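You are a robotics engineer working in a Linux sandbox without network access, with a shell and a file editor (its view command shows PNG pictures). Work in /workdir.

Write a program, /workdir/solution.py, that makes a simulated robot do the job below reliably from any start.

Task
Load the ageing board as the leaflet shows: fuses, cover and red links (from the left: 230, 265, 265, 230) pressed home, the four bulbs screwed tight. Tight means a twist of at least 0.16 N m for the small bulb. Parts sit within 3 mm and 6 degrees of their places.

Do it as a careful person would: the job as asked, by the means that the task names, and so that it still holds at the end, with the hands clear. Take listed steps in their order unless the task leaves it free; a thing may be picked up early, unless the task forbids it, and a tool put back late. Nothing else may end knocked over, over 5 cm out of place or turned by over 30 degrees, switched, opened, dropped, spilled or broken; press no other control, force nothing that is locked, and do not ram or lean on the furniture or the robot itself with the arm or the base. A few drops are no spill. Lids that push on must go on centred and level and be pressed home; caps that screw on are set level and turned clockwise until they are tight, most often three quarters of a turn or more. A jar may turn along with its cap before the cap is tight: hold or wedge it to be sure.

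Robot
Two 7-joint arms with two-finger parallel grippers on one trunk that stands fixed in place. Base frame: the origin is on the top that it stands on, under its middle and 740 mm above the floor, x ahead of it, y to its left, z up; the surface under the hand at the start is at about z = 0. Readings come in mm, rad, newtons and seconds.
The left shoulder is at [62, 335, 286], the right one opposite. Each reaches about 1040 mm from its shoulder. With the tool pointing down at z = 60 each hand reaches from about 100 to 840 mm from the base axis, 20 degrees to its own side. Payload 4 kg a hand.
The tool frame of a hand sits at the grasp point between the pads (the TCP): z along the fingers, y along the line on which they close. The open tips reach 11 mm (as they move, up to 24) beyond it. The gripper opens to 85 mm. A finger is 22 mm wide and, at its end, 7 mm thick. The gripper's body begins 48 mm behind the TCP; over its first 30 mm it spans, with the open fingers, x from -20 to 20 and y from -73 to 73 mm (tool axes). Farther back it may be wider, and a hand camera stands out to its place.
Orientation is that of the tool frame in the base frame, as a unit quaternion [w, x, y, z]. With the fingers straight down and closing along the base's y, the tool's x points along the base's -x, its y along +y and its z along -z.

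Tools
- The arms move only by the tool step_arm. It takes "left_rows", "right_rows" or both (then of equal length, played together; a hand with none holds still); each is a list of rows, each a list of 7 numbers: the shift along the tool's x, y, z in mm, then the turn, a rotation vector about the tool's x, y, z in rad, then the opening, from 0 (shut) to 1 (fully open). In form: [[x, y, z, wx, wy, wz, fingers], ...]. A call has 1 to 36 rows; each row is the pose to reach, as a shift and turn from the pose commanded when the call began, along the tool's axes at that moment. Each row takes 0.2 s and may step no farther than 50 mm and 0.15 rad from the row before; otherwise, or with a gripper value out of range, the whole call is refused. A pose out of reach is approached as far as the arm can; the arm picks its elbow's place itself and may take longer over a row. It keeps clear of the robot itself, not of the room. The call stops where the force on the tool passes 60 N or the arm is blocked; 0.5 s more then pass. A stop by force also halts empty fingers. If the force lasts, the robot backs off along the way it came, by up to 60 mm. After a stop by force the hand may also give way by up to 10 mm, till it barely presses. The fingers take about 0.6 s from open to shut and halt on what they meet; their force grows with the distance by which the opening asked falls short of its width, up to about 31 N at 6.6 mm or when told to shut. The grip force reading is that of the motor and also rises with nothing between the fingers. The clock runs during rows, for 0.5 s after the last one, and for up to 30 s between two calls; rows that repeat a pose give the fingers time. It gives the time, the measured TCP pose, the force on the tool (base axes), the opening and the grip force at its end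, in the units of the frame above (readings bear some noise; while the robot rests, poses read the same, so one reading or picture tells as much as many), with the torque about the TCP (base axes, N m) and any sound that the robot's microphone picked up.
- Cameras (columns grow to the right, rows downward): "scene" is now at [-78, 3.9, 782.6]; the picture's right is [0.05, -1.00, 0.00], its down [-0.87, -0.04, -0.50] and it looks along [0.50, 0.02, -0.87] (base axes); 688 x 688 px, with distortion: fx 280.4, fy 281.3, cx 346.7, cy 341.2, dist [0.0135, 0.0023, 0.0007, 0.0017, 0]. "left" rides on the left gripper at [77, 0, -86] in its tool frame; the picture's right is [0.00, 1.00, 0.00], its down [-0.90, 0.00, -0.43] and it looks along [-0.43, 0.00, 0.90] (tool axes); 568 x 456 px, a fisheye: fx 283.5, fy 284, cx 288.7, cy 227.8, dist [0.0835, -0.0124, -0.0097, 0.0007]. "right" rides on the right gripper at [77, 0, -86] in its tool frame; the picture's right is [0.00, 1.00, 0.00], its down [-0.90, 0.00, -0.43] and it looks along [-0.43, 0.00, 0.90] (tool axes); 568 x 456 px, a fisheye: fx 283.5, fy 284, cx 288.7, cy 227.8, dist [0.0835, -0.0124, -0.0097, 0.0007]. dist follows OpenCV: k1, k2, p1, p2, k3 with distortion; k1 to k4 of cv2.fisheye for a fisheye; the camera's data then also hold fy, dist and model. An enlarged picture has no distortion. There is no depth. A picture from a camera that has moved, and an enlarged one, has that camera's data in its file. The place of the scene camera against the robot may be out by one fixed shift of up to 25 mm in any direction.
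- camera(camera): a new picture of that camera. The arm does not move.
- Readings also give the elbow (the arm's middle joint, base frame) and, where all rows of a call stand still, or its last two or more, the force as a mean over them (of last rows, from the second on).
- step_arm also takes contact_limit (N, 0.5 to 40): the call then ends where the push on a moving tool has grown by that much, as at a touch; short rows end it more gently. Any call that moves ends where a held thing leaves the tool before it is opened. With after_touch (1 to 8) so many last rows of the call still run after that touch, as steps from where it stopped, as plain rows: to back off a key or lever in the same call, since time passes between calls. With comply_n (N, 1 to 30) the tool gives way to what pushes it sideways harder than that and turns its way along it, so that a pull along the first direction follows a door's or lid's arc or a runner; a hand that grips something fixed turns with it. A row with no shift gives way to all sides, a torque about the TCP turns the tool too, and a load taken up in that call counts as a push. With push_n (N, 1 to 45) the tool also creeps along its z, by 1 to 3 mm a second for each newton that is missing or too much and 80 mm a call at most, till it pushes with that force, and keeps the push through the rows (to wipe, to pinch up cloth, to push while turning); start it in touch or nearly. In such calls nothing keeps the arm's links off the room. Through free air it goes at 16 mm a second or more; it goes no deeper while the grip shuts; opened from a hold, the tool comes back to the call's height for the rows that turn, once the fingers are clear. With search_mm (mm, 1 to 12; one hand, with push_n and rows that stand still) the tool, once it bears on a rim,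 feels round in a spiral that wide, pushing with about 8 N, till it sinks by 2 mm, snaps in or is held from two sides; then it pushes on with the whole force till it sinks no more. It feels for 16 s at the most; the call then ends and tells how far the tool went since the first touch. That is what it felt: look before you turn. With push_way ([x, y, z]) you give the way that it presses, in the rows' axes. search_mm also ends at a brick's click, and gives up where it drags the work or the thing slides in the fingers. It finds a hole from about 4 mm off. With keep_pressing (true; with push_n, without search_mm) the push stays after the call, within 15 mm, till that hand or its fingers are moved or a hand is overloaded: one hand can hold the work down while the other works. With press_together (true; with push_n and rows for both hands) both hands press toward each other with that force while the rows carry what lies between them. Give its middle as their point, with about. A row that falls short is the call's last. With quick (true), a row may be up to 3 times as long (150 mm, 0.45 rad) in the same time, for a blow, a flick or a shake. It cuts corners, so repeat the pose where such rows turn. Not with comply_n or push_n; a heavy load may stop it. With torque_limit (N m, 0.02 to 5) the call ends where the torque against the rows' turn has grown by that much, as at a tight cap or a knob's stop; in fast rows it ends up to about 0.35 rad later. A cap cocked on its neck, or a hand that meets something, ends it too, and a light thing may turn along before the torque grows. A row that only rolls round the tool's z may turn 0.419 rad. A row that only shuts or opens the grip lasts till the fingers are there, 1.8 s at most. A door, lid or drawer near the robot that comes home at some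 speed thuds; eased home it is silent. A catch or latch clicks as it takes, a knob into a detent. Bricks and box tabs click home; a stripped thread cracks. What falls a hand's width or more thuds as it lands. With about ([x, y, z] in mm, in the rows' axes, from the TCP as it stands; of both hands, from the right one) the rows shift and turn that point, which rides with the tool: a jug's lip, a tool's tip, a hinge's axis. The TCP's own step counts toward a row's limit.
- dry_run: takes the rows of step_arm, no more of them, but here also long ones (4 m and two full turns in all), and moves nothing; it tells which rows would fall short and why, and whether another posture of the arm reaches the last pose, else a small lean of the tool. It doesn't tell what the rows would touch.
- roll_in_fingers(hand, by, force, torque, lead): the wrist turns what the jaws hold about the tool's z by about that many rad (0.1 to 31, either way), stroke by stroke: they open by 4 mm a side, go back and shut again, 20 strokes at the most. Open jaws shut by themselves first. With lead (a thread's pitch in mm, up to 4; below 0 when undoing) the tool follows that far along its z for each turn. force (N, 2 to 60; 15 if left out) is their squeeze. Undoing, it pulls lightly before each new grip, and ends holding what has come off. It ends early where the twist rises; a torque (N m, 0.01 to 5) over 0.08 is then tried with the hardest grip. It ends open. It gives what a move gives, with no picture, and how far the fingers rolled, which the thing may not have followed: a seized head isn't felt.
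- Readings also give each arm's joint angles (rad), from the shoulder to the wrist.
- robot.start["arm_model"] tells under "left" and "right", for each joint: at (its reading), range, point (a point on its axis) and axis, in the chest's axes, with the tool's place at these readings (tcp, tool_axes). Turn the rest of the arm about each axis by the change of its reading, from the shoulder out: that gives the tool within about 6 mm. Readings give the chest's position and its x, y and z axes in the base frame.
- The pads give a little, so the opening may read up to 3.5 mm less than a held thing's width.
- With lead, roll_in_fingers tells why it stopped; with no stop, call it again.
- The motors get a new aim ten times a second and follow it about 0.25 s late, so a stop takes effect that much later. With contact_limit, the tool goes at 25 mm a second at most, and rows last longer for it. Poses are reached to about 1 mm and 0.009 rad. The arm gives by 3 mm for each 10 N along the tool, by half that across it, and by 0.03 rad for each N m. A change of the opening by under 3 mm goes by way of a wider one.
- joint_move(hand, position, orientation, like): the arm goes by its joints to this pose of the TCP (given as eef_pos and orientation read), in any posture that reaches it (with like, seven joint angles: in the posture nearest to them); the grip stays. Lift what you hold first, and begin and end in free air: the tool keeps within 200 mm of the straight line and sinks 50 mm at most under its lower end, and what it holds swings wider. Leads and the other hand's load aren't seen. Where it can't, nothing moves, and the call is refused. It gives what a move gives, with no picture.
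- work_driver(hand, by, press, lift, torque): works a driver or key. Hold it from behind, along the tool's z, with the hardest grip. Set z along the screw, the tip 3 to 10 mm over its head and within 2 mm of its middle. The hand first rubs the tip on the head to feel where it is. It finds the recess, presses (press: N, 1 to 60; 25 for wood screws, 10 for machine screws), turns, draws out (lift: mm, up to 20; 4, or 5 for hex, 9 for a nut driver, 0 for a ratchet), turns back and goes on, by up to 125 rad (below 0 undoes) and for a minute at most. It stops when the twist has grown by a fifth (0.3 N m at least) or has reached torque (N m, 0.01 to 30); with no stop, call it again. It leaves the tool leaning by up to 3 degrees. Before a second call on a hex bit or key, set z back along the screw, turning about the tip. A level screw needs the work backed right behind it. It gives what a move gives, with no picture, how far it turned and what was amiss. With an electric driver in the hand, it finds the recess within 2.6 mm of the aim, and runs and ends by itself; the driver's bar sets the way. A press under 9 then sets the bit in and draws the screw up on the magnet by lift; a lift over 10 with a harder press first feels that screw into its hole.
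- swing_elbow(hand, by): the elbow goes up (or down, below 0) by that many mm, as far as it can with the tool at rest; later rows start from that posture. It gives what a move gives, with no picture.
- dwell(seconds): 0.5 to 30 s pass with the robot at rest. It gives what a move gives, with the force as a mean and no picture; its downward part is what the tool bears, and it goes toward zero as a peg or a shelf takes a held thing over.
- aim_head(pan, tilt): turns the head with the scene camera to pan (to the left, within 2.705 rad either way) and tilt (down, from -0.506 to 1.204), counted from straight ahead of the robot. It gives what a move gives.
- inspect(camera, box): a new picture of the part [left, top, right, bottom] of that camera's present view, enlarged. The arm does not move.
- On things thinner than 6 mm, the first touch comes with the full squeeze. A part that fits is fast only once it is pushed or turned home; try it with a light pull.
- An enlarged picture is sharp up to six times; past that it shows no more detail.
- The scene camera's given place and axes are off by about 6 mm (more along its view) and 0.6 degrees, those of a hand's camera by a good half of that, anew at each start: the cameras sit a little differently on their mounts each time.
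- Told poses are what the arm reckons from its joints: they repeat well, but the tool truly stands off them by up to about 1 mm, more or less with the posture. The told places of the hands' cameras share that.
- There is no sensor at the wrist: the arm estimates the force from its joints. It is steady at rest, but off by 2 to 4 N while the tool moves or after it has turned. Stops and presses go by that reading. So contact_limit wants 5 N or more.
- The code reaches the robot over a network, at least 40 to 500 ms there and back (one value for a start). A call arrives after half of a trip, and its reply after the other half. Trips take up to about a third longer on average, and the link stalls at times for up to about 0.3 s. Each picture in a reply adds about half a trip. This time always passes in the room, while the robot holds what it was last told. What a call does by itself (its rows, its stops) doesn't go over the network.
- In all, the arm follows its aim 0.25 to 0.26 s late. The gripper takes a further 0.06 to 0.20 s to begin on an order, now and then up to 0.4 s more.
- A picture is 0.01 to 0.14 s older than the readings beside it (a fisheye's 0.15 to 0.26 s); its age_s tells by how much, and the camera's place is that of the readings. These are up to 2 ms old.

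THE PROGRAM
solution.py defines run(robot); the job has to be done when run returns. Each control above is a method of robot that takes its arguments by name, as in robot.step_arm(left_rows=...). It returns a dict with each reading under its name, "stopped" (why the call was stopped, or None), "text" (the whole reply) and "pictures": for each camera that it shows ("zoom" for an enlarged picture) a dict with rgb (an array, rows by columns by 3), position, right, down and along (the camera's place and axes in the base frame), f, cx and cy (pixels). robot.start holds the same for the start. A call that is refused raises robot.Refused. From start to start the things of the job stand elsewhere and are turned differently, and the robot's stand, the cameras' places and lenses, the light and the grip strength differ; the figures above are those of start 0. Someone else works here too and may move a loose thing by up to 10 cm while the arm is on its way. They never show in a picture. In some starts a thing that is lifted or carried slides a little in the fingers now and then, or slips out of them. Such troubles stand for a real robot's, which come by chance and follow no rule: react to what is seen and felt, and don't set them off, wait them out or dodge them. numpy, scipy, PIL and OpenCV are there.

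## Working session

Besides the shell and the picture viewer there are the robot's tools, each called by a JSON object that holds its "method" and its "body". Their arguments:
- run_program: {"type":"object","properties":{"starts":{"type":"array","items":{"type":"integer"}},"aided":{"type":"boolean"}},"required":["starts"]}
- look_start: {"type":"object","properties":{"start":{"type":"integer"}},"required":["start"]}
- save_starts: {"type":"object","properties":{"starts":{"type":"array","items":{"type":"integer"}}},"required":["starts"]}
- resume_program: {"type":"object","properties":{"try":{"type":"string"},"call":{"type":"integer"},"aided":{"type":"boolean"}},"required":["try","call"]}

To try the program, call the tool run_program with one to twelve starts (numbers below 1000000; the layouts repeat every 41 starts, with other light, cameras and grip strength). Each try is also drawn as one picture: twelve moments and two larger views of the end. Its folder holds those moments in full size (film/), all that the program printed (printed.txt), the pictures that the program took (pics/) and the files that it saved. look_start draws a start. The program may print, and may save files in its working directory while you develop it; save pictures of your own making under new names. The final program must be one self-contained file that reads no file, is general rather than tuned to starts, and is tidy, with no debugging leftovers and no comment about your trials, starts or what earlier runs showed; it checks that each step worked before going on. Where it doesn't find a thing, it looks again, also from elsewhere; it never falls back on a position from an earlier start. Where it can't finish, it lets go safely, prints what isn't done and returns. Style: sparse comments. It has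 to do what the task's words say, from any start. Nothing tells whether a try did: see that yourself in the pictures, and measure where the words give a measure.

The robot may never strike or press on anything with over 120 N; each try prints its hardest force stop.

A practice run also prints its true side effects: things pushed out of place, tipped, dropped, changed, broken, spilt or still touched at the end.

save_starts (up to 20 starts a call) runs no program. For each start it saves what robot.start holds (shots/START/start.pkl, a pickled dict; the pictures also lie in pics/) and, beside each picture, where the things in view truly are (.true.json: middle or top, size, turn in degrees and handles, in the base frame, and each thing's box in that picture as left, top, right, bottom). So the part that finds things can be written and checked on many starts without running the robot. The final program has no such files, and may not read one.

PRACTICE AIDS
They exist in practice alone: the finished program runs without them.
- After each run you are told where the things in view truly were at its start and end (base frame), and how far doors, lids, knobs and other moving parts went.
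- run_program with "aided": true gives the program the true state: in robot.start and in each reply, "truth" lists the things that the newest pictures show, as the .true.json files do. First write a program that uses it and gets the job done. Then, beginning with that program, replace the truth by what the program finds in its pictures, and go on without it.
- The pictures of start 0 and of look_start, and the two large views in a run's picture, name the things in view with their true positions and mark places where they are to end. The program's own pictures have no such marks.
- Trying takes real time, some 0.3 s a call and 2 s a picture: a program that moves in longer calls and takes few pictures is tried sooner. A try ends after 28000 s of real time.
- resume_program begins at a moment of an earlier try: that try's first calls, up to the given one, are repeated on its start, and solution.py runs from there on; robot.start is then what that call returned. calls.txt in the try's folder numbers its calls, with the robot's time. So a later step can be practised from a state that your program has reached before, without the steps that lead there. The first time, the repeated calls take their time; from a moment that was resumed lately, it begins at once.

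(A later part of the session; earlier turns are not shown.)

```bash
cd /workdir && cat src/f_arm.py
```

```text
# ---------------------------------------------------------------- arms

UPPER_ARM, FOREARM, WRIST = 420.8, 314.3, 309.5
WIDE = 85.3
GIVE = 0.4  # mm by which the arm yields to a newton


def cheapest(costs, extra, limit=240, batch=16, patience=np.inf):
    """Index and amount of the lowest costs + extra(indices), with as few calls of extra as may be."""
    order, best, since = np.argsort(costs)[:limit], (None, np.inf), np.inf
    for first in range(0, len(order), batch):
        some = order[first:first + batch]
        some = some[costs[some] < best[1]]
        if not len(some) or first > since + patience:
            break
        totals = costs[some] + extra(some)
        if totals.min() < best[1]:
            best, since = (some[totals.argmin()], totals.min()), first
    return best


def angle_between(A, B):
    return np.arccos(np.clip(((A[..., :3, :3] * B[..., :3, :3]).sum((-1, -2)) - 1) / 2, -1, 1))


@functools.lru_cache(None)
def hand_skin(gap):
    """Points on the hand, and the room that each is to keep."""
    groups = [(skin(pads(gap), 4.5), 0), (skin(knuckles(gap), 9), 1), (skin(HAND, 24), 5)]
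    return np.vstack([points for points, _ in groups]), np.concatenate([[room] * len(points) for points, room in groups])


class Robot:
    """The robot's controls, with its latest readings."""

    def __init__(self, robot):
        self.robot, self.start, self.readings = robot, robot.start, dict(robot.start)

    def call(self, control, **arguments):
        try:
            reply = getattr(self.robot, control)(**arguments)
        except self.robot.Refused as refusal:
            raise Setback(f"{control} was refused: {refusal}")
        self.readings.update(reply)
        return reply

    def picture(self, camera, wide=None, target=None, span=None):
        """A new picture: the whole view, or span mm around a target of the view wide."""
        if target is None:
            return self.call("camera", camera=camera)["pictures"][camera]
        half = int(np.clip(span / 2 / wide.grain(target), 50, 200))
        u, v = np.clip(wide.project(target), half, wide.size - half).astype(int).tolist()
        return self.call("inspect", camera=camera, box=[u - half, v - half, u + half, v + half])["pictures"]["zoom"]


class Arm:
    def __init__(self, robot, name):
        self.robot, self.name, self.side = robot, name, 1 if name == "left" else -1
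        joints = robot.start["arm_model"][name]["point"]
        self.shoulder = np.add(robot.start["chest position"], [*joints[0][:2], joints[1][2]])
        self.lens = robot.start["pictures"][name]
        self.mount, self.mount_error = inv(self.pose) @ told_pose(self.lens), np.zeros(6)
        self.calibrated, self.blue, self.opening, self.balks = False, 1, WIDE, []

    def reading(self, what):
        return self.robot.readings[f"{self.name}_{what}"]

    @property
    def pose(self):
        return frame(Rotation.from_quat(np.roll(self.reading("orientation"), -1)).as_matrix(), self.reading("eef_pos"))

    @property
    def gap(self):
        return self.reading("finger_gap")

    def polar(self, T):
        """Bearing and radius of the wrist about the base, height of the TCP, lean (two numbers) and spin."""
        wrist = pos(T) - WRIST * T[..., :3, 2] - self.shoulder
        bearing = np.arctan2(wrist[..., 1], wrist[..., 0])
        own = turn(Z, -bearing) @ T
        lean = swing(-Z, own[..., :3, 2])
        upright = inv(lean) @ own
        return np.stack([bearing, norm(wrist[..., :2]), pos(T)[..., 2], *turn_of(lean).T[:2],
                         np.arctan2(upright[..., 1, 0], upright[..., 0, 0])], -1)

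    def from_polar(self, c):
        bearing, radius, height, a, b, spin = np.asarray(c, float).T
        T = turn(Z, bearing) @ turn(np.stack([a, b, 0 * a], -1)) @ turn(Z, spin + np.pi) @ DOWN
        T[..., :3, 3] = self.shoulder + radius[..., None] * heading(bearing) + WRIST * T[..., :3, 2]
        T[..., 2, 3] = height
        return T

    @property
    def polar_now(self):
        c, roll = self.polar(self.pose), -self.side * self.reading("joint angles")[6]
        if abs(c[5]) > 2.5:
            c[5] = roll + wrap(c[5] - roll)
        return c

    def posture(self, T):
        """Elbow and wrist for tool poses, with the elbow high."""
        wrist = pos(T) - WRIST * T[..., :3, 2]
        way, span = unit(wrist - self.shoulder), norm(wrist - self.shoulder)[..., None]
        along = np.clip((UPPER_ARM ** 2 - FOREARM ** 2 + span ** 2) / (2 * span), 0, UPPER_ARM)
        return self.shoulder + along * way + np.sqrt(UPPER_ARM ** 2 - along ** 2) * unit(Z - way * way[..., 2:]), wrist

    def strain(self, T):
        """How awkward tool poses are for the arm; infinite out of reach."""
        elbow, wrist = self.posture(T)
        bearing, _, _, a, b, spin = self.polar(T).T
        span, fore, tool = norm(wrist - self.shoulder), unit(wrist - elbow), T[..., :3, 2]
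        bend = np.arccos(np.clip(dot(fore, tool), -1, 1))
        across = np.cross(Z, heading(bearing))
        hinge = np.cross(fore, tool)
        back = dot(hinge, across)
        hinge = hinge + 0.35 * across
        roll = np.arctan2(dot(hinge, T[..., :3, 0]), -dot(hinge, T[..., :3, 1]))
        roll = np.maximum(abs(spin), abs(roll))
        forward = dot(elbow - self.shoulder, heading(bearing)) / UPPER_ARM
        cost = (3 * ramp(span, 310, 255) + 2 * ramp(span, 640, 715) + 2 * ramp(roll, 1.2, 2.3) ** 2 + ramp(bend, 1.5, 1.9)
                + 3 * ramp(back, 0.35, 0.05) + 1.5 * np.hypot(a, b) + 2 * ramp(-self.side * bearing, 1.2, 2) + 3 * ramp(forward, 0.3, 0.03))
        cost = cost + barred((span < 255) | (span > 715) | (forward < 0.03) | (roll > 2.3) | (bend > 1.9) | (back < 0.05) | (abs(bearing) > 2.5))
        return cost + sum(5 * ((norm(pos(T) - pos(balk)) < 50) & (angle_between(T, balk) < 0.25)) for balk in self.balks)

    def effort(self, T):
        change = abs(self.polar(T) - self.polar_now)
        return np.maximum(change[..., 3:].sum(-1), norm(pos(T) - pos(self.pose)) / 330)

    def column(self):
        x, y, z = self.shoulder
        return [post(x, y, 48, 0, z - 70), post(x, y, 72, z - 70, z + 50)]

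    def limbs(self, T=None):
        elbow, T = (np.array(self.reading("elbow")), self.pose) if T is None else (self.posture(T)[0], T)
        return [rod(self.shoulder, elbow, 62), rod(elbow, apply(T, -WRIST * Z), 55), *placed(T, HAND),
                *placed(T @ inv(self.pose), self.fingers())]

    def fingers(self):
        gap = min(self.gap, WIDE)
        return placed(self.pose, pads(gap) + knuckles(gap) + HAND[:1])

    def room(self, T, gap, solids, load=(), far=25):
        """For tool poses, the least spare room between solids and the hand, its load or the forearm."""
        points, kept = hand_skin(round(gap))
        room = (distance(apply(T, points), solids, far + 8) - kept).min(-1)
        if len(load):
            room = np.minimum(room, distance(apply(T, load), solids, far).min(-1))
        forearm = np.linspace(*self.posture(T), 8, axis=-2)
        return np.minimum(room, distance(forearm, solids, far + 65).min(-1) - 65)

    def rows(self, poses):
        steps = inv(self.pose) @ poses
        return np.c_[pos(steps), turn_of(steps), np.full(len(steps), min(self.opening / WIDE, 1))].tolist()

    def send(self, rows, **options):
        reply = self.robot.call("step_arm", **{f"{self.name}_rows": rows}, **options)
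        if "left the tool" in (reply["stopped"] or ""):
            raise Setback("it slipped out of the fingers")
        return reply

    def follow(self, poses, **options):
        """Moves through close-set poses, with a soft start and end. Gives the last reply."""
        length = np.r_[0, np.cumsum(np.maximum(norm(np.diff(pos(poses), axis=0)) / 44, angle_between(poses[1:], poses[:-1]) / 0.135))]
        count = int(length[-1]) + 3
        pace = np.minimum(1, np.minimum(np.arange(count) + 1, count - np.arange(count)) / 3 + 0.01)
        left = poses[np.minimum(np.searchsorted(length, np.cumsum(pace) / pace.sum() * length[-1]), len(poses) - 1)]
        left[-1] = poses[-1]
        while True:
            count = min(36, (np.maximum.accumulate(angle_between(left, self.pose)) < 2.7).sum())
            reply = self.send(self.rows(left[:count]), **options)
            short = norm(pos(left[count - 1]) - pos(self.pose)) > 10 or angle_between(left[count - 1], self.pose) > 0.06
            if short and not reply["stopped"] and "out of reach" in reply["text"]:
                self.balks.append(poses[-1])
                raise Setback("the arm fell short")
            left = left[count:]
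            if reply["stopped"] or not len(left):
                return reply

    def glide(self, goal, **options):
        """Moves in a straight line. Gives why it was stopped, if it was."""
        step, share = inv(self.pose) @ goal, np.linspace(0, 1, 400)[:, None]
        return self.follow(self.pose @ shift(share * pos(step)) @ turn(share * turn_of(step)), **options)["stopped"]

    def settle(self, goal, exact=None):
        """Corrects the pose till it is close to the goal, and closer still along the direction exact."""
        for _ in range(2 if exact is None else 7):
            off = pos(goal) - pos(self.pose)
            if norm(off) < 0.9 and angle_between(goal, self.pose) < 0.015 and (exact is None or abs(dot(off, exact)) < 0.35):
                return
            self.glide(goal)

    def lower(self, goal, force):
        """Moves gently till it touches. Gives how far from the goal that was."""
        for limit in (force, force + 3):
            if norm(pos(goal) - pos(self.pose)) > 1.5 and not self.glide(goal, contact_limit=limit):
                break
        return norm(pos(goal) - pos(self.pose))

    def travel(self, goal, solids, load=()):
        """Moves round the base to a goal, on the lowest way that clears the solids."""
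        if self.twisted:
            self.untwist()
        start, end, ways = self.polar_now, self.polar(goal), []
        heights = 0, 110, 150, 190, 240, 300, 360, 420, 480
        for height, step, radius, upright in itertools.product(heights, (0, 150, 500), (None, 340, 450), (False, True)):
            corners = np.array([start, start, start, end, end, end])
            corners[1:5, 2] = np.maximum(corners[1:5, 2], np.minimum(height, [step, height, height, step]))
            if radius:
                corners[2:4, 1] = radius
            if upright:
                corners[2:4, 3:5] = 0
            ways.append(corners)

        def poses(corners, count):
            return self.from_polar(np.linspace(corners[:-1], corners[1:], count, axis=1).reshape(-1, 6))

        def crowding(indices):
            way = poses(ways[indices[0]], 60)
            gone = np.r_[0, np.cumsum(norm(np.diff(pos(way), axis=0)) + 120 * angle_between(way[1:], way[:-1]))]
            some = np.unique(gone // 18, return_index=True)[1]
            wanted = np.minimum(20, np.minimum(ends[0] + 0.25 * gone, ends[1] + 0.25 * (gone[-1] - gone)) - 3)
            return np.array([60 * max((wanted[some] - self.room(way[some], self.gap, solids, load)).max(), 0)])

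        ends = self.room(np.array([self.pose, goal]), self.gap, solids, load)
        lengths = norm(np.diff(ways, axis=1) * [400, 1, 1, 300, 300, 300]).sum(1)
        lengths += 60 * np.minimum(self.strain(self.from_polar(np.vstack(ways))), 12).reshape(-1, 6).sum(1)
        if norm((pos(goal) - pos(self.pose))[:2]) > 100:  # stay over things that may have been moved
            lengths += 3 * np.maximum(150 - np.array(ways)[:, 1:5, 2], 0).sum(1)
        index, cost = cheapest(lengths, crowding, batch=1)
        if cost - lengths[index] > 60 * 20:
            self.balks.append(goal)
            raise Setback("there is no clear way")
        stopped = self.follow(poses(ways[index], 1500))["stopped"]
        if stopped:
            self.balks.append(goal)
            raise Setback(stopped)
        if self.sag > 50:
            self.robot.call("swing_elbow", hand=self.name, by=float(self.sag))

    @property
    def sag(self):
        return self.posture(self.pose)[0][2] - self.reading("elbow")[2]

    @property
    def twisted(self):
        joints = self.reading("joint angles")
        return self.sag > 90 or abs(joints[4]) > 2 or joints[5] < -0.2

    def untwist(self):
        """Rises and returns by the joints to the posture with a high elbow."""
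        self.glide(above(self.pose, max(330 - pos(self.pose)[2], 0)))
        bearing = self.side * np.clip(self.side * self.polar(self.pose)[0], -0.3, 2)
        rest = self.from_polar([bearing, 400, 400, 0, 0, 0])
        self.robot.call("joint_move", hand=self.name, position=pos(rest).tolist(), like=[-self.side * bearing, 0.3, 0, 1.3, 0, 1.5, 0],
                        orientation=np.roll(Rotation.from_matrix(rest[:3, :3]).as_quat(), 1).tolist())

    def grip(self, opening):
        if opening != self.opening:
            self.opening, bearing = opening, np.clip(self.reading("contact_force")[2] - 3, 0, 30)
            self.send(self.rows(above(self.pose, GIVE * bearing)[None]))

    def press(self, force, **options):
        """Pushes straight down with a force."""
        way = (-self.pose[2, :3]).tolist()
        return self.send(self.rows(self.pose[None]) * 8, push_n=force, push_way=way, **options)

    def camera(self, tool, error=None):
        return tool @ self.mount @ twist(self.mount_error if error is None else error)

    def look(self, target=None, span=None):
        time.sleep(0.5)  # pictures lag behind the readings
        picture = self.robot.picture(self.name, View(self.lens, self.camera(self.pose), []), target, span)
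        tool = frame((told_pose(picture) @ inv(self.mount))[:3, :3], pos(self.pose))
        return View(picture, self.camera(tool), self.fingers(), self.blue, tool)
```

```bash
cd /workdir && cat src/g_bench.py
```

```text
# ---------------------------------------------------------------- the bench

LEANS = np.vstack([np.eye(4)[None], *[turn(compass(8), a * DEG) for a in (15, 30, 45)]])
POSTURES = (LEANS[:, None] @ turn(Z, np.arange(16) * np.pi / 8) @ DOWN).reshape(-1, 4, 4)
SIGHTS = unit([[a, b, 1] for a in (0, -0.22, -0.45) for b in (-0.4, 0, 0.4)])


class Bench:
    """What is known of the bench, and the looking that finds it out."""

    def __init__(self, robot):
        self.robot = robot
        self.arms = [Arm(robot, "left"), Arm(robot, "right")]
        self.active, self.rig, self.leaflet = self.arms[1], None, None
        self.scene_error, self.scene_blue = np.eye(4), 1
        self.loose, self.seated, self.unseen, self.ghosts = [], [], [], []

    def fixtures(self):
        solids = [*MAST, *self.arms[0].column(), *self.arms[1].column()]
        for pose, shape in ((self.rig, RIG + SURROUNDS), (self.leaflet, LEAFLET)):
            if pose is not None:
                solids.extend(placed(pose, shape))
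        return solids + [s for part in self.seated for s in part.solids]

    def solids(self, arm=None, but=None):
        parts = [s for part in self.loose if part is not but for s in part.solids]
        return self.fixtures() + parts + (self.other(arm).limbs() if arm else [])

    def vacant(self, kind):
        taken = [apply(inv(self.rig), pos(part.pose)) for part in self.seated if part.kind is kind]
        return [seat for seat in kind.seats if all(norm(seat - other) > 15 for other in taken)]

    def other(self, arm):
        return self.arms[arm is self.arms[0]]

    def rest(self, arm):
        rests = arm.from_polar([[bearing * arm.side, 450, 370, 0, 0, 0] for bearing in np.linspace(0.3, 2.1, 19)])
        if self.rig is not None:
            rests = rests[np.minimum.accumulate(distance(pos(rests), placed(self.rig, SIDE_WALL), 200)) > 150]
        return rests[-1]

    def park(self, arm):
        if norm(pos(self.rest(arm)) - pos(arm.pose)) > 60:
            arm.travel(self.rest(arm), self.solids(arm))

    def obstacles(self, arm, but):
        """The solids that an arm has to mind once the other is parked."""
        other = self.other(arm)
        return self.solids(but=but) + other.limbs(self.rest(other))

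    def take_turn(self, arm):
        """Clears the bench for one arm, and makes its camera fit to measure with."""
        self.park(self.other(arm))
        self.active = arm
        if not arm.calibrated:
            self.calibrate(arm)

    def scene(self, target=None, span=None):
        lens = self.robot.start["pictures"]["scene"]
        picture = self.robot.picture("scene", View(lens, self.scene_error @ told_pose(lens), []), target, span)
        return View(picture, self.scene_error @ told_pose(picture), [s for arm in self.arms for s in arm.limbs()], self.scene_blue)

    def viewpoint(self, arm, target, away, solids, earlier=(), slant=0.38, spin=None):
        """The best tool pose from which the camera sees a target, from another side than in the earlier views."""
        sights = rotate(POSTURES, SIGHTS)
        places = target - away * sights - rotate(POSTURES, pos(arm.mount))[:, None]
        poses, sights = frame(POSTURES[:, None, :3, :3], places).reshape(-1, 4, 4), sights.reshape(-1, 3)
        ring = target + 12 * compass(8) + 3 * Z

        def hindrance(some):
            room = arm.room(poses[some], WIDE, solids)
            return barred(room < 8) + ramp(room, 25, 8) + [8 * hidden(ring, target - away * sights[k], solids).mean() for k in some]

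        costs = arm.strain(poses) + 0.5 * arm.effort(poses) + 4 * abs(norm(sights[:, :2]) - slant)
        costs += sum(12 * np.maximum(0.72 - norm(sights - unit(target - view.eye)), 0) for view in earlier)
        if spin is not None:
            costs += 6 * abs(arm.polar(poses)[:, 5] - spin)
        index, _ = cheapest(costs, hindrance, limit=640)
        if index is None:
            raise Setback("the camera cannot be brought there")
        return poses[index]

    def calibrate(self, arm):
        """Finds the rig's pose and the camera's true place on the hand from three views."""
        spots = apply(self.rig, [[0, y, 45] for y in (-200, -100, 0, 60)])
        target = spots[(abs(norm(spots - arm.shoulder) - 520) + [150, 50, 0, 20]).argmin()]
        views, rigs = [], []
        for spin in (-1.4, 0, 1.4):
            solids = self.solids(arm) + [*placed(self.rig, box(-300, 300, -500, 600, 0, 95))]
            arm.travel(self.viewpoint(arm, target, 250, solids, views, spin=spin * arm.side), solids)
            view = arm.look(target, 300)
            rig, agree = sight_rig(view, rigs[-1] if rigs else self.rig, self.fixtures()[:7])
            if agree > 0.4:
                views, rigs, self.rig = views + [view], rigs + [rig], level(rig)
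        if len(views) < 2:
            raise Setback("the board is not seen by the hand's camera")
        self.rig, arm.mount_error = align(arm, views, rigs)
        arm.calibrated, arm.blue = True, np.median([white_balance([view], rig) for view, rig in zip(views, rigs)])

    def orient(self):
        """Finds the rig and the leaflet, and ties the scene camera to the arms."""
        self.arms[0].glide(above(self.arms[0].pose, 370 - pos(self.arms[0].pose)[2]))
        self.park(self.arms[0])
        wide = self.scene()
        for guess in rig_guesses(wide, self.fixtures())[:14]:
            view = self.scene(apply(guess, -80 * Y), 620)
            seen, agree = sight_rig(view, guess, self.fixtures())
            if agree > 0.55:
                break
        else:
            raise Setback("the board is not seen")
        self.scene_blue = white_balance([view], seen)
        self.rig, self.leaflet = level(seen), find_leaflet(wide, seen, self.fixtures())[0]
        self.take_turn(min(self.arms, key=lambda arm: norm(apply(self.rig, -280 * Y) - arm.shoulder)))
        self.scene_error = self.rig @ inv(seen) @ self.scene_error
        self.leaflet = level(self.rig @ inv(seen) @ self.leaflet)

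    def record(self, views, around=None):
        """Brings the list of loose parts up to date with views of one place. Gives the parts found."""
        def wanted(kind, view, point):
            foot = view.at_height(view.project(point), 0) if kind is Bulb else point
            if hidden(foot[None], view.eye, placed(self.leaflet, LEAFLET[:1]))[0]:
                return False
            on_bench = (abs(apply(inv(self.rig), point)[:2]) < [410, 600]).all()
            return on_bench and (around is None or norm((point - around)[:2]) < 140)

        def disproved(part):
            return any(ghost.kind is part.kind and distance(pos(part.pose), ghost.solids) < 5 for ghost in self.ghosts)

        found = [part for part in detect(views, self.fixtures(), wanted) if part.sure or not disproved(part)]
        solids = self.fixtures() + [s for part in found for s in part.solids]
        for old in self.loose[:]:
            same = [part for part in found if part.kind is old.kind and distance(pos(old.pose), part.solids) < 3]
            if same and not same[0].sure and (old.sure or old.agree > same[0].agree):
                found.remove(same[0])
            elif same or any(filling(old.kind, old.pose, view, solids, old.kind is Bulb and paleness) < 0.15 for view in views):
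                self.loose.remove(old)
        ranked = sorted(self.loose + found, key=lambda part: -part.agree - part.sure)
        self.loose = [part for kind in KINDS for rank, part in enumerate(p for p in ranked if p.kind is kind)
                      if rank < len(self.vacant(kind)) + (part.agree > 0.85)]
        return found

    def inspect(self, point, away, span, earlier=(), slant=0.38, but=None):
        """A view of a point from a hand, by the arm that is better placed."""
        first, second = sorted(self.arms, key=lambda arm: abs(norm((point - arm.shoulder)[:2]) - 430) - 130 * (arm is self.active))
        for arm in (first, second):
            try:
                pose = self.viewpoint(arm, point, away, self.obstacles(arm, but), earlier, slant)
                break
            except Setback:
                if arm is second:
                    raise
        self.take_turn(arm)
        arm.travel(pose, self.solids(arm))
        arm.grip(WIDE)
        return arm.look(point, span)

    def examine(self, part):
        """Measures a part and its neighbours from two sides, or three where doubt is left."""
        point, views = pos(part.pose), []
        for slant in (0.38, 0.38, 0.2):
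            views.append(self.inspect(point, 225, 250, views, slant, part))
            if len(views) > 1:
                self.loose = [other for other in self.loose if other is not part]
                found = [other for other in self.record(views, point) if other.kind is part.kind]
                part = min(found, key=lambda other: norm(pos(other.pose) - point), default=part)
                if part.sure and part.agree > 0.8:
                    return
        if part not in self.loose:
            self.ghosts.append(part)

    def survey(self):
        """Looks over the whole bench with the scene camera."""
        for arm in self.arms:
            self.park(arm)
        leaflet, agree = find_leaflet(self.scene(), self.rig, self.fixtures()[:7])
        if agree[0] > 0.5:
            self.leaflet = level(leaflet)
        self.unseen = self.ground()
        for x, y in itertools.product((-110, 110), (-300, 20, 340)):
            self.sweep(self.scene(apply(self.rig, [x, y, 0]), 500))

    def ground(self):
        points = apply(self.rig, np.mgrid[-330:331:30, -510:481:30, 9:42:32].reshape(3, -1).T)
        free = distance(points, self.fixtures()).reshape(-1, 2) > 2
        return points[np.c_[free[:, 0], free[:, 1] & ~free[:, 0]].ravel()]

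    def sweep(self, view):
        self.record([view])
        self.unseen = self.unseen[~view.sees(self.unseen, self.solids())]

    def hunt(self, enough, looks):
        """Looks with the hands' cameras where most is still unseen, till enough() holds."""
        for _ in range(looks):
            if enough():
                return
            if not len(self.unseen):
                self.unseen, self.ghosts = self.ground(), []
            spot = self.unseen[(ramp(norm(self.unseen[:, None] - self.unseen), 170, 60)).sum(1).argmax()]
            self.unseen = self.unseen[norm(self.unseen - spot) > 70]
            try:
                self.sweep(self.inspect(spot + 30 * Z, 290, 380, slant=0))
            except Setback as why:
                print(f"could not look at {spot.round()}: {why}")
```

```bash
cd /workdir && cat src/h_plan.py
```

```text
# ---------------------------------------------------------------- choosing grips

STANDOFF = 36
Move = collections.namedtuple("Move", "cost arm grip pick opening place")


def rough_costs(arm, poses, tools, widths, solids):
    """Cost of each tool pose at each pose of a part, judged by the arm's strain and the fingertips alone."""
    tips = np.array([np.c_[x + 0 * widths, side * (widths / 2 + y), tip_reach(widths)]
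                     for x in (-11, -4, 4, 11) for y in (1, 9) for side in (-1, 1)]).transpose(1, 0, 2)
    tools = pairs(poses, tools)
    costs, free = np.full(len(tools), np.inf), np.flatnonzero(tools[:, 2, 2] < -0.3)
    free = free[distance(apply(tools[free], tips[free % len(tips)]), solids, 2).min(1) > 0.6]
    if len(free):
        costs[free] = arm.strain(tools[free])
    return costs.reshape(len(poses), -1)


def crowding(arm, tool, width, solids, own=()):
    """Cost of what is near the hand at a grip and on its way there, and the opening to come with."""
    best = np.inf, width + 6
    if arm.room(tool[None], width, solids, far=1) < 0.4:
        return best
    way = np.array([above(tool, 32), tool, above(tool, 3), *(tool @ shift(-STANDOFF * k * Z) for k in (0.3, 0.6, 1))])
    strain, shut = arm.strain(way), arm.room(way[[0, 2]], width, solids, far=5).min()
    if np.isinf(strain).any():
        return best
    for slack in (16, 10, 6, 4, 24) if width else (0,):
        cost = 0.5 * (strain.max() - strain[1]) + 0.06 * abs(slack - 16) + barred(shut < 0.4)
        if cost + 3 * ramp(shut, 4, 0) < best[0]:
            room = arm.room(way[1:], width + slack, [*solids, *own], far=5)
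            best = min(best, (cost + barred(room.min() < 0.4) + 3 * ramp(min(*room[1:], shut), 4, 0), width + slack))
    return best


def best_move(arm, part, picks, grips, least, places, onward, solids):
    """The cheapest way to take a part, seen as at any of the poses picks, to any of some places.
    Each place has a cost for what is to follow; least tells for each grip what placing costs at best."""
    def extra(some):
        pick, g = np.unravel_index(some[0], costs.shape)
        grip = grips[g]
        cost, opening = crowding(arm, picks[pick] @ grip.aim, grip.width, solids, part.solids)
        if cost < np.inf and g not in ends:
            rough = rough_costs(arm, places, grip.tool[None], grip.width[None], solids)[:, 0] + onward
            ends[g] = cheapest(rough, lambda k: crowding(arm, places[k[0]] @ grip.tool, grip.width, solids)[0], 20, 1)
        if cost == np.inf or ends[g][0] is None:
            return np.inf
        moves[some[0]] = grip, picks[pick], opening, places[ends[g][0]]
        return cost + ends[g][1] - least[g]

    ends, moves = {}, {None: [None] * 4}
    costs = rough_costs(arm, picks, grips.aim, grips.width, solids) + grips.cost + least
    index, cost = cheapest(costs.ravel(), extra, 1500, 1, patience=30)
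    return Move(cost, arm, *moves[index])


def seating_move(arm, part, seats, solids):
    kind = part.kind
    least = rough_costs(arm, seats, kind.grips.tool, kind.grips.width, solids).min(0)
    return best_move(arm, part, part.pose @ kind.twins, kind.grips, least, seats, np.zeros(len(seats)), solids)


def bred_grips(arm, part, face, landings, solids, random):
    """Grips on a face, bred to fit where the part lies and to let it down on a flat place.
    Landings are poses there with their costs. Gives the grips and what landing costs with each."""
    tips = skin(pads(face.width), 4.5)
    tips = tips[tips[:, 2] > tip_reach(face.width) - 10]
    fingers = np.vstack([tips, skin(knuckles(face.width), 14)])
    hand, sides = np.vstack([tips, skin(HAND, 50)]), np.sign(fingers) * Y
    kept = 5 * (np.arange(len(hand)) >= len(tips))
    draws = random.uniform(-1, 1, (1500, 11))
    for spread in (0.5, 0.4, 0.3, 0.2, 0.15, 0.1, 0):
        grips = rough_grips(face, part.kind.twins, part.pose, draws)
        aims, landed = part.pose @ grips.aim, []
        for pose, cost in landings:
            tools = pose @ grips.tool
            lean, low = np.arccos(np.clip(-tools[:, 2, 2], -1, 1)), (apply(tools, hand)[..., 2] - kept).min(1)
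            landed.append(cost + 1.5 * lean + 40 * ramp(lean, 1.2, 2.2) + 2 * np.maximum(1.5 - low, 0))
        opened = apply(aims, fingers + sides * (5.5 + 2.5 * draws[:, 10, None, None]))
        room = np.minimum((distance(apply(aims, hand), solids, 9) - kept).min(1), distance(opened, [*solids, *part.solids], 4).min(1))
        costs = grips.cost + np.minimum(arm.strain(aims), 25) + np.min(landed, 0) + 3 * ramp(room, 4, 0) + 3 * np.maximum(1.2 - room, 0)
        best = np.argsort(costs)[:60]
        draws = np.resize(draws[best], (500, 11))
        draws[60:] = np.clip(draws[60:] + spread * random.normal(size=(440, 11)) * (random.random((440, 11)) < 0.4), -1, 1)
    return grips[best], np.min(landed, 0)[best]


@functools.lru_cache(None)
def floor_grips(kind, rest):
    """The grips that clear the mat on which a part rests."""
    def low(grip):
        points, kept = hand_skin(round(grip.width))
        return (apply(kind.rests[rest] @ grip.tool, points)[:, 2] - kept).min()

    return kind.grips[[low(grip) > 0.8 for grip in kind.grips]]


def good_stages(arm, kind, rest, stages, costs, seats, solids):
    """The best of some poses on the mat from which an arm can seat a part, with the costs of doing so."""
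    def extra(some):
        seat, g = divmod(some[0], len(grips))
        return crowding(arm, seats[seat] @ grips.tool[g], grips.width[g], solids)[0]

    grips = floor_grips(kind, rest)
    rough = rough_costs(arm, seats, grips.tool, grips.width, solids) + grips.cost
    index, seating = cheapest(rough.ravel(), extra, 1500, 1, patience=10)
    grip = grips[(index or 0) % len(grips)]
    costs = costs + min(seating, 20) + rough_costs(arm, stages, grip.tool[None], grip.width[None], solids)[:, 0]
    best = np.argsort(costs)[:90]
    return stages[best], costs[best] + [crowding(arm, stage @ grip.tool, grip.width, solids)[0] for stage in stages[best]]


def staging_move(arm, part, choices, solids, random):
    """The best move to a stage. Each choice gives stages for one way of resting, and their costs."""
    landings = [(shift(-pos(stages[0]) * [1, 1, 0]) @ stages[0], min(onward.min(), 99)) for stages, onward in choices]
    grips, least = zip(*(bred_grips(arm, part, face, landings, solids, random) for face in part.kind.faces))
    stages, onward = map(np.concatenate, zip(*choices))
    places = pairs(stages, turns(Z, (0, 180)))
    return best_move(arm, part, part.pose[None], joined(*grips), np.concatenate(least), places, np.repeat(onward, 2), solids)


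def pressing_tools(kind):
    """Poses, in a part's frame, at which the shut fingertips bear on its top."""
    leans = np.vstack([turns(axis, both_ways(0, 8, 16, 25, 35, 45)) for axis in (X, Y)])
    tools = pairs(turns(Z, range(0, 360, 90)) @ DOWN, leans)
    tips = np.array([[x, y, tip_reach(0)] for x in (-8, 8) for y in (-4, 4)])
    corners = rotate(tools, tips)
    lowest = corners[..., 2:] < corners[..., 2:].min(1, keepdims=True) + 0.1
    top = skin(kind.solids, 1)[:, 2].max()
    return shift(top * Z - (corners * lowest).sum(1) / lowest.sum(1)) @ tools
```

```bash
cd /workdir && cat src/i_job.py
```

```text
# ---------------------------------------------------------------- the job

class Job(Bench):
    def __init__(self, robot):
        super().__init__(robot)
        self.held, self.hold, self.troubles, self.random = None, None, [], np.random.default_rng(0)

    def stages(self, part, rest):
        """Poses on free parts of the mat at which a part may be put down."""
        things = [s for s in self.solids(but=part) if s[11] > 0]
        spots = apply(self.rig, np.mgrid[-270:271:60, -390:421:60, 0:1].reshape(3, -1).T)
        spots = spots[(distance(spots + Z, things) > 50) & (distance(spots + 150 * Z, things, 120) > 95)]
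        poses = pairs(shift(spots), turns(Z, range(0, 360, 45))) @ part.kind.rests[rest]
        points = apply(poses, skin(part.kind.solids, 20))
        on_mat = distance(points * [1, 1, 0] - 25 * Z, placed(self.rig, BENCH)).max(1) < -20
        return poses[on_mat & (distance(points, things).min(1) > 25)]

    def openings(self, kind):
        """Poses at which a part is brought to the vacant seats."""
        return pairs(above(self.rig @ shift(self.vacant(kind)), kind.brought), pairs(turns(Z, (0, 180)), kind.twins))

    def either_arm(self, choose, enough):
        """The better of the moves of both arms; the one at work is preferred."""
        first = choose(self.active)
        if first.cost < enough:
            return first
        second = choose(self.other(self.active))
        return second if second.cost < first.cost - 0.7 else first

    def plan_seating(self, part):
        return self.either_arm(lambda arm: seating_move(arm, part, self.openings(part.kind), self.obstacles(arm, part)), 1.5)

    def plan_staging(self, part):
        kind, choices = part.kind, []
        for rest in kind.steady:
            stages = self.stages(part, rest)
            way = norm(pos(stages) - pos(part.pose))
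            costs = way / 400 + 3 * (way < 60) + 0.5 * self.random.random(len(way))
            if len(stages):
                both = [good_stages(arm, kind, rest, stages, costs, self.openings(kind), self.obstacles(arm, part)) for arm in self.arms]
                choices.append([*map(np.concatenate, zip(*both))])
        if not choices:
            return Move(np.inf, *[None] * 5)
        return self.either_arm(lambda arm: staging_move(arm, part, choices, self.obstacles(arm, part), self.random), 4)

    def sight_board(self, view, solids):
        """The rig's pose as a hand sees it from close by."""
        rig, agree = fit(RIG_OUTLINE, self.rig, [view], (3, 2, 1.2, 0.8), (2, 2, 0.3, 0.001, 0.001, 0.01), solids)
        if not agree[0] > 0.4:
            raise Setback("the board is not seen where it was")
        return rig

    def troubled(self, part):
        return sum(norm(pos(part.pose) - place) < 25 for place in self.troubles)

    def approach(self, part, move):
        """Brings the hand before a part and takes a last look at it. Gives the tool pose to go on to."""
        arm, kind, others = move.arm, part.kind, self.solids(but=part)
        self.take_turn(arm)
        arm.grip(move.opening)
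        arm.travel(move.pick @ move.grip.aim @ shift(-STANDOFF * Z), self.solids(arm))
        view = arm.look(pos(part.pose), 130)
        pose, agree = fit(kind.outline, part.pose, [view], (4, 2, 1), (2, 2, 0, 0, 0, 0.05), others)
        if not agree[0] > 0.55 or filling(kind, pose, view, others) < 0.5 or norm(pos(pose) - pos(part.pose)) > 6:
            if self.troubled(part) < 2:
                raise Setback("it is not where it was")
            pose = part.pose
        part.pose = pose @ inv(part.pose) @ move.pick
        return part.pose @ move.grip.aim

    def pick(self, part, move):
        arm, tool = move.arm, self.approach(part, move)
        arm.settle(tool @ shift(-(STANDOFF - 6) * Z))
        arm.balks.append(tool)
        if arm.lower(tool, 15) > 3:
            raise Setback("the fingers met something")
        arm.settle(tool)
        arm.grip(0)
        if not -1.5 < arm.gap - 0.98 * move.grip.width < 2.5:
            arm.grip(max(arm.gap + 4, move.opening))
            raise Setback("the grip is not right")
        self.loose.remove(part)
        self.held, self.hold = part, shift(pos(inv(arm.pose) @ tool) * [1, 0, 1]) @ inv(move.grip.tool)
        if arm.glide(above(arm.pose, 32)):
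            raise Setback("it does not come free")
        arm.balks.pop()

    def carry(self, arm, goal):
        load = skin(placed(self.hold, self.held.kind.solids), 7)
        arm.travel(goal @ inv(self.hold), self.solids(arm), load)

    def sight_hold(self, arm):
        """Measures how the part sits in the fingers. Gives the view."""
        kind, guess = self.held.kind, arm.pose @ self.hold
        view = arm.look(pos(guess) - 12 * Z, 190)
        x, drop, pitch = np.mgrid[-4:5, 0:13, -30:31:5].reshape(3, -1)
        places = pos(self.hold) + np.outer(x, X) - np.outer(drop, arm.pose[2, :3] * [1, 0, 1])
        slides = arm.pose @ shift(places) @ turns(Y, pitch) @ frame(self.hold[:3, :3])
        slid = slides[(likeness(kind.outline, slides, [view], 1) - 0.01 * norm(np.c_[2 * x, drop, pitch / 3])).argmax()]
        (pose, agree), (other, rival) = (fit(kind.outline, start, [view], (2.5, 1.5, 0.8), spread, self.solids(), arm.pose) for start, spread in
                                         ((guess, (1, 1, 0.15, 0.002, 0.004, 0.002)), (slid, (2, 1, 0.4, 0.01, 0.05, 0.01))))
        if rival[0] > agree[0] + 0.2:
            pose, agree = other, rival
        if arm.gap < 5 or not agree[0] > 0.4:
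            raise Setback("it is not seen in the fingers")
        self.hold = inv(arm.pose) @ pose
        # The pads centre the part, so what it seems to be off between them is the camera's error.
        error = shift(-pos(self.hold) * Y)
        arm.mount, self.hold = error @ arm.mount, error @ self.hold
        view.pose = arm.camera(view.tool)
        return view

    def release(self, arm):
        width = arm.gap
        arm.grip(min(crowding(arm, above(arm.pose, 3), width, self.solids())[1], width + 12))
        part, self.held = self.held, None
        part.pose, part.sure = arm.pose @ self.hold, False
        self.loose.append(part)
        arm.glide(arm.pose @ shift(-STANDOFF * Z))

    def put_down(self, arm, pose):
        self.carry(arm, above(pose, 30))
        arm.lower(above(pose, -0.5) @ inv(self.hold), 7)
        self.release(arm)

    def set_in(self, arm, seat):
        """Sets the held part into its seat, given in the rig's frame, and lets go. Tells whether it snapped home."""
        kind = self.held.kind
        for _ in range(3):
            self.carry(arm, above(self.rig @ seat, kind.entry + 12))
            view = self.sight_hold(arm)
            rig = self.sight_board(view, self.solids() + [*placed(arm.pose @ self.hold, kind.solids)])
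            tool, snapped = rig @ above(seat, kind.lodge) @ inv(self.hold), False
            arm.settle(above(tool, kind.entry - kind.lodge + 4))
            cramped = arm.room(np.array([above(tool, height) for height in range(1, 5)]), arm.gap, placed(rig, RIG)) < 0
            short = arm.lower(above(tool, 1 + cramped.sum()), 8)
            if kind is Fuse and short < 5:
                arm.settle(above(tool, max(pos(arm.pose)[2] - pos(tool)[2], 0.8)), rotate(rig, Y))
            if kind in (Cover, Link):
                snapped = "snap" in arm.press(22, search_mm=3).get("heard", "")
            short = pos(arm.pose)[2] - pos(tool)[2]
            if short < 6:
                self.release(arm)
                return snapped and short < 1.2
            arm.glide(above(arm.pose, max(kind.entry + 15 - kind.lodge - short, 10)))
        raise Setback("it does not go in")

    def come_to(self, part, seat, tools, width):
        """Brings a hand near the best of some tool poses at a seat. Gives the arm and the seat's pose
        and the tool's as seen from there."""
        def best(arm):
            costs, others = arm.strain(poses) + 0.3 * arm.effort(poses) + 2 * (arm is not self.active), self.obstacles(arm, part)
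            return arm, *cheapest(costs, lambda some: crowding(arm, poses[some[0]], width, others)[0], batch=1)

        poses = self.rig @ seat @ tools
        arm, index, _ = min(map(best, self.arms), key=lambda choice: choice[2])
        if index is None:
            raise Setback("no hand can get at it")
        self.take_turn(arm)
        arm.grip(crowding(arm, poses[index], width, self.solids(but=part))[1])
        arm.travel(above(poses[index], STANDOFF if part.kind is Bulb else 24), self.solids(arm))
        pose = self.sight_board(arm.look(pos(part.pose), 190), self.solids()) @ seat
        return arm, pose, pose @ tools[index]

    def centre(self, fuse, seat):
        """Squares a fuse that lies on its clips between the end stops."""
        tools = pairs(Fuse.twins, neat_grips(Fuse.faces[0], [0], (0, 4, 8), [2.5]).tool)
        arm, _, tool = self.come_to(fuse, above(seat, Fuse.lodge), tools, 38)
        arm.lower(tool, 10)
        arm.settle(tool, tool[:3, 1])
        arm.grip(33)
        arm.grip(48)
        arm.glide(above(arm.pose, 26))

    def press_home(self, part, seat):
        arm, pose, tool = self.come_to(part, seat, pressing_tools(part.kind), 0)
        arm.settle(above(tool, 14))
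        if arm.lower(above(tool, 6), 8) < 5:
            arm.press(26)
        proud = distance(apply(arm.pose, skin(pads(0), 1)), placed(pose, part.kind.solids)).min()
        arm.glide(above(arm.pose, 28))
        if not -3 < proud < 1.3:
            raise Setback("it does not go home")

    def screw(self, bulb, seat):
        tools = pairs(Bulb.twins, neat_grips(Bulb.faces[0], [0], [0], [13]).tool)
        arm, _, tool = self.come_to(bulb, above(seat, Bulb.lodge), tools, 45)
        arm.settle(above(tool, STANDOFF))
        if arm.lower(tool, 15) > 3:
            raise Setback("the fingers met something")
        arm.settle(tool)
        for _ in range(2):
            reply = self.robot.call("roll_in_fingers", hand=arm.name, by=25, force=20, torque=0.45, lead=3.6)
            tight = "torque asked" in (reply["stopped"] or "")
            if tight:
                break
        arm.opening, sunk = arm.gap, pos(tool)[2] - pos(arm.pose)[2]
        arm.glide(above(arm.pose, 48))
        if not tight or sunk < 5:
            raise Setback("it does not screw in")

    def sits(self, part, seat, view):
        place = self.sight_board(view, self.solids()) @ seat
        pose, agree = fit(part.kind.outline, place, [view], (4, 2, 1), (1, 1, 0.2, 0.005, 0.005, 0.05), self.solids(but=part))
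        return agree[0] > 0.55 and norm(pos(pose) - pos(place)) < 2.2 and angle_between(pose, place) < 4 * DEG

    def confirm(self, part, seat):
        """Checks by sight that a part sits in its place."""
        part.pose = self.rig @ seat
        if not (self.sits(part, seat, self.active.look(pos(part.pose), 190)) or self.sits(part, seat, self.inspect(pos(part.pose), 200, 190))):
            raise Setback("it does not sit in its place")
        self.loose.remove(part)
        self.seated.append(part)

    def next_part(self, kind):
        def known():
            return [part for part in self.loose if part.kind is kind]

        def rank(part):
            on_board = distance(pos(part.pose) * [1, 1, 0], placed(self.rig, BOARD)) <= 0
            return self.troubled(part) // 2 - 2 * on_board, not part.sure, -part.agree

        for _ in range(8):
            if not known():
                self.survey()
                self.hunt(known, 16)
            if not known():
                break
            part = min(known(), key=rank)
            if part.sure:
                return part
            self.examine(part)
        raise Setback("none is found")

    def seat_under(self, part):
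        """The seat in which a part is lodged, if there is one."""
        pose = inv(self.rig) @ part.pose
        square = (part.kind is Bulb or abs(pose[1, 1]) > 0.96) and (part.kind is Fuse or pose[2, 2] > 0.96)
        for seat in self.vacant(part.kind):
            if square and norm((pos(pose) - seat)[:2]) < 7 and pos(pose)[2] - seat[2] < part.kind.lodge + 7:
                return shift(seat)

    def shift_aside(self, part, move):
        self.pick(part, move)
        self.put_down(move.arm, move.place)

    def make_room(self, part):
        """Moves the nearest neighbour away from a part that cannot be gripped."""
        near = [other for other in self.loose if other is not part and distance(pos(part.pose), other.solids, 99) < 70]
        other = min(near, key=lambda other: distance(pos(part.pose), other.solids, 99) + 20 * self.troubled(other), default=None)
        if other and not other.sure:
            return self.examine(other)
        if other:
            self.troubles.append(pos(other.pose))
            other.sure, move = False, self.plan_staging(other)
            if move.cost < np.inf:
                return self.shift_aside(other, move)
        raise Setback("no hand can get at it")

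    def load_one(self, kind):
        part = self.next_part(kind)
        seat, home, askew = self.seat_under(part), False, True
        self.troubles.append(pos(part.pose))
        part.sure = False
        if seat is None or self.troubled(part) % 3 == 0:
            move = self.plan_seating(part)
            if move.cost > 7:
                aside = self.plan_staging(part)
                if aside.cost + 2 < move.cost:
                    return self.shift_aside(part, aside)
            if move.cost == np.inf:
                return self.make_room(part)
            way_in = above(inv(self.rig) @ move.place, -kind.brought)
            self.pick(part, move)
            seat, home, askew = shift(pos(way_in)), self.set_in(move.arm, way_in), move.grip.width < 38
        if kind is Fuse and askew:
            with contextlib.suppress(Setback):
                self.centre(part, seat)
        if not home:
            (self.screw if kind is Bulb else self.press_home)(part, seat)
        self.confirm(part, seat)

    def recover(self):
        """Leaves the working hand empty and clear after a setback."""
        arm = self.active
        try:
            arm.glide(above(arm.pose, np.clip(170 - pos(arm.pose)[2], 5, 40)))
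            if self.held and arm.gap > 5:
                self.put_down(arm, self.held.pose)
        except Setback:
            with contextlib.suppress(Setback):
                if self.held and arm.gap > 5:
                    arm.lower(above(arm.pose, -pos(arm.pose)[2]), 7)
            with contextlib.suppress(Setback):
                if self.held and arm.gap > 5:
                    self.release(arm)
        if self.held:
            self.held.pose = shift(apply(arm.pose, pos(self.hold)) * [1, 1, 0]) @ self.held.kind.rests[0]
            self.loose, self.held = self.loose + [self.held], None

    def work(self):
        self.orient()
        self.survey()
        self.hunt(lambda: all(sum(part.kind is kind for part in self.loose) >= len(kind.seats) for kind in KINDS), 6)
        for kind in KINDS:
            for _ in range(8 + 4 * len(kind.seats)):
                try:
                    self.load_one(kind)
                except Setback as why:
                    print(f"{kind.name}: {why}")
                    self.recover()
                if not self.vacant(kind):
                    break
            else:
                return


def run(robot):
    job = Job(Robot(robot))
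    try:
        job.work()
        for arm in job.arms:
            job.park(arm)
    except Setback as why:
        print(f"stopped: {why}")
    left = [f"{len(job.vacant(kind))} x {kind.name}" for kind in KINDS if job.vacant(kind)]
    print("not done: " + ", ".join(left) if left else "the board is loaded")
```

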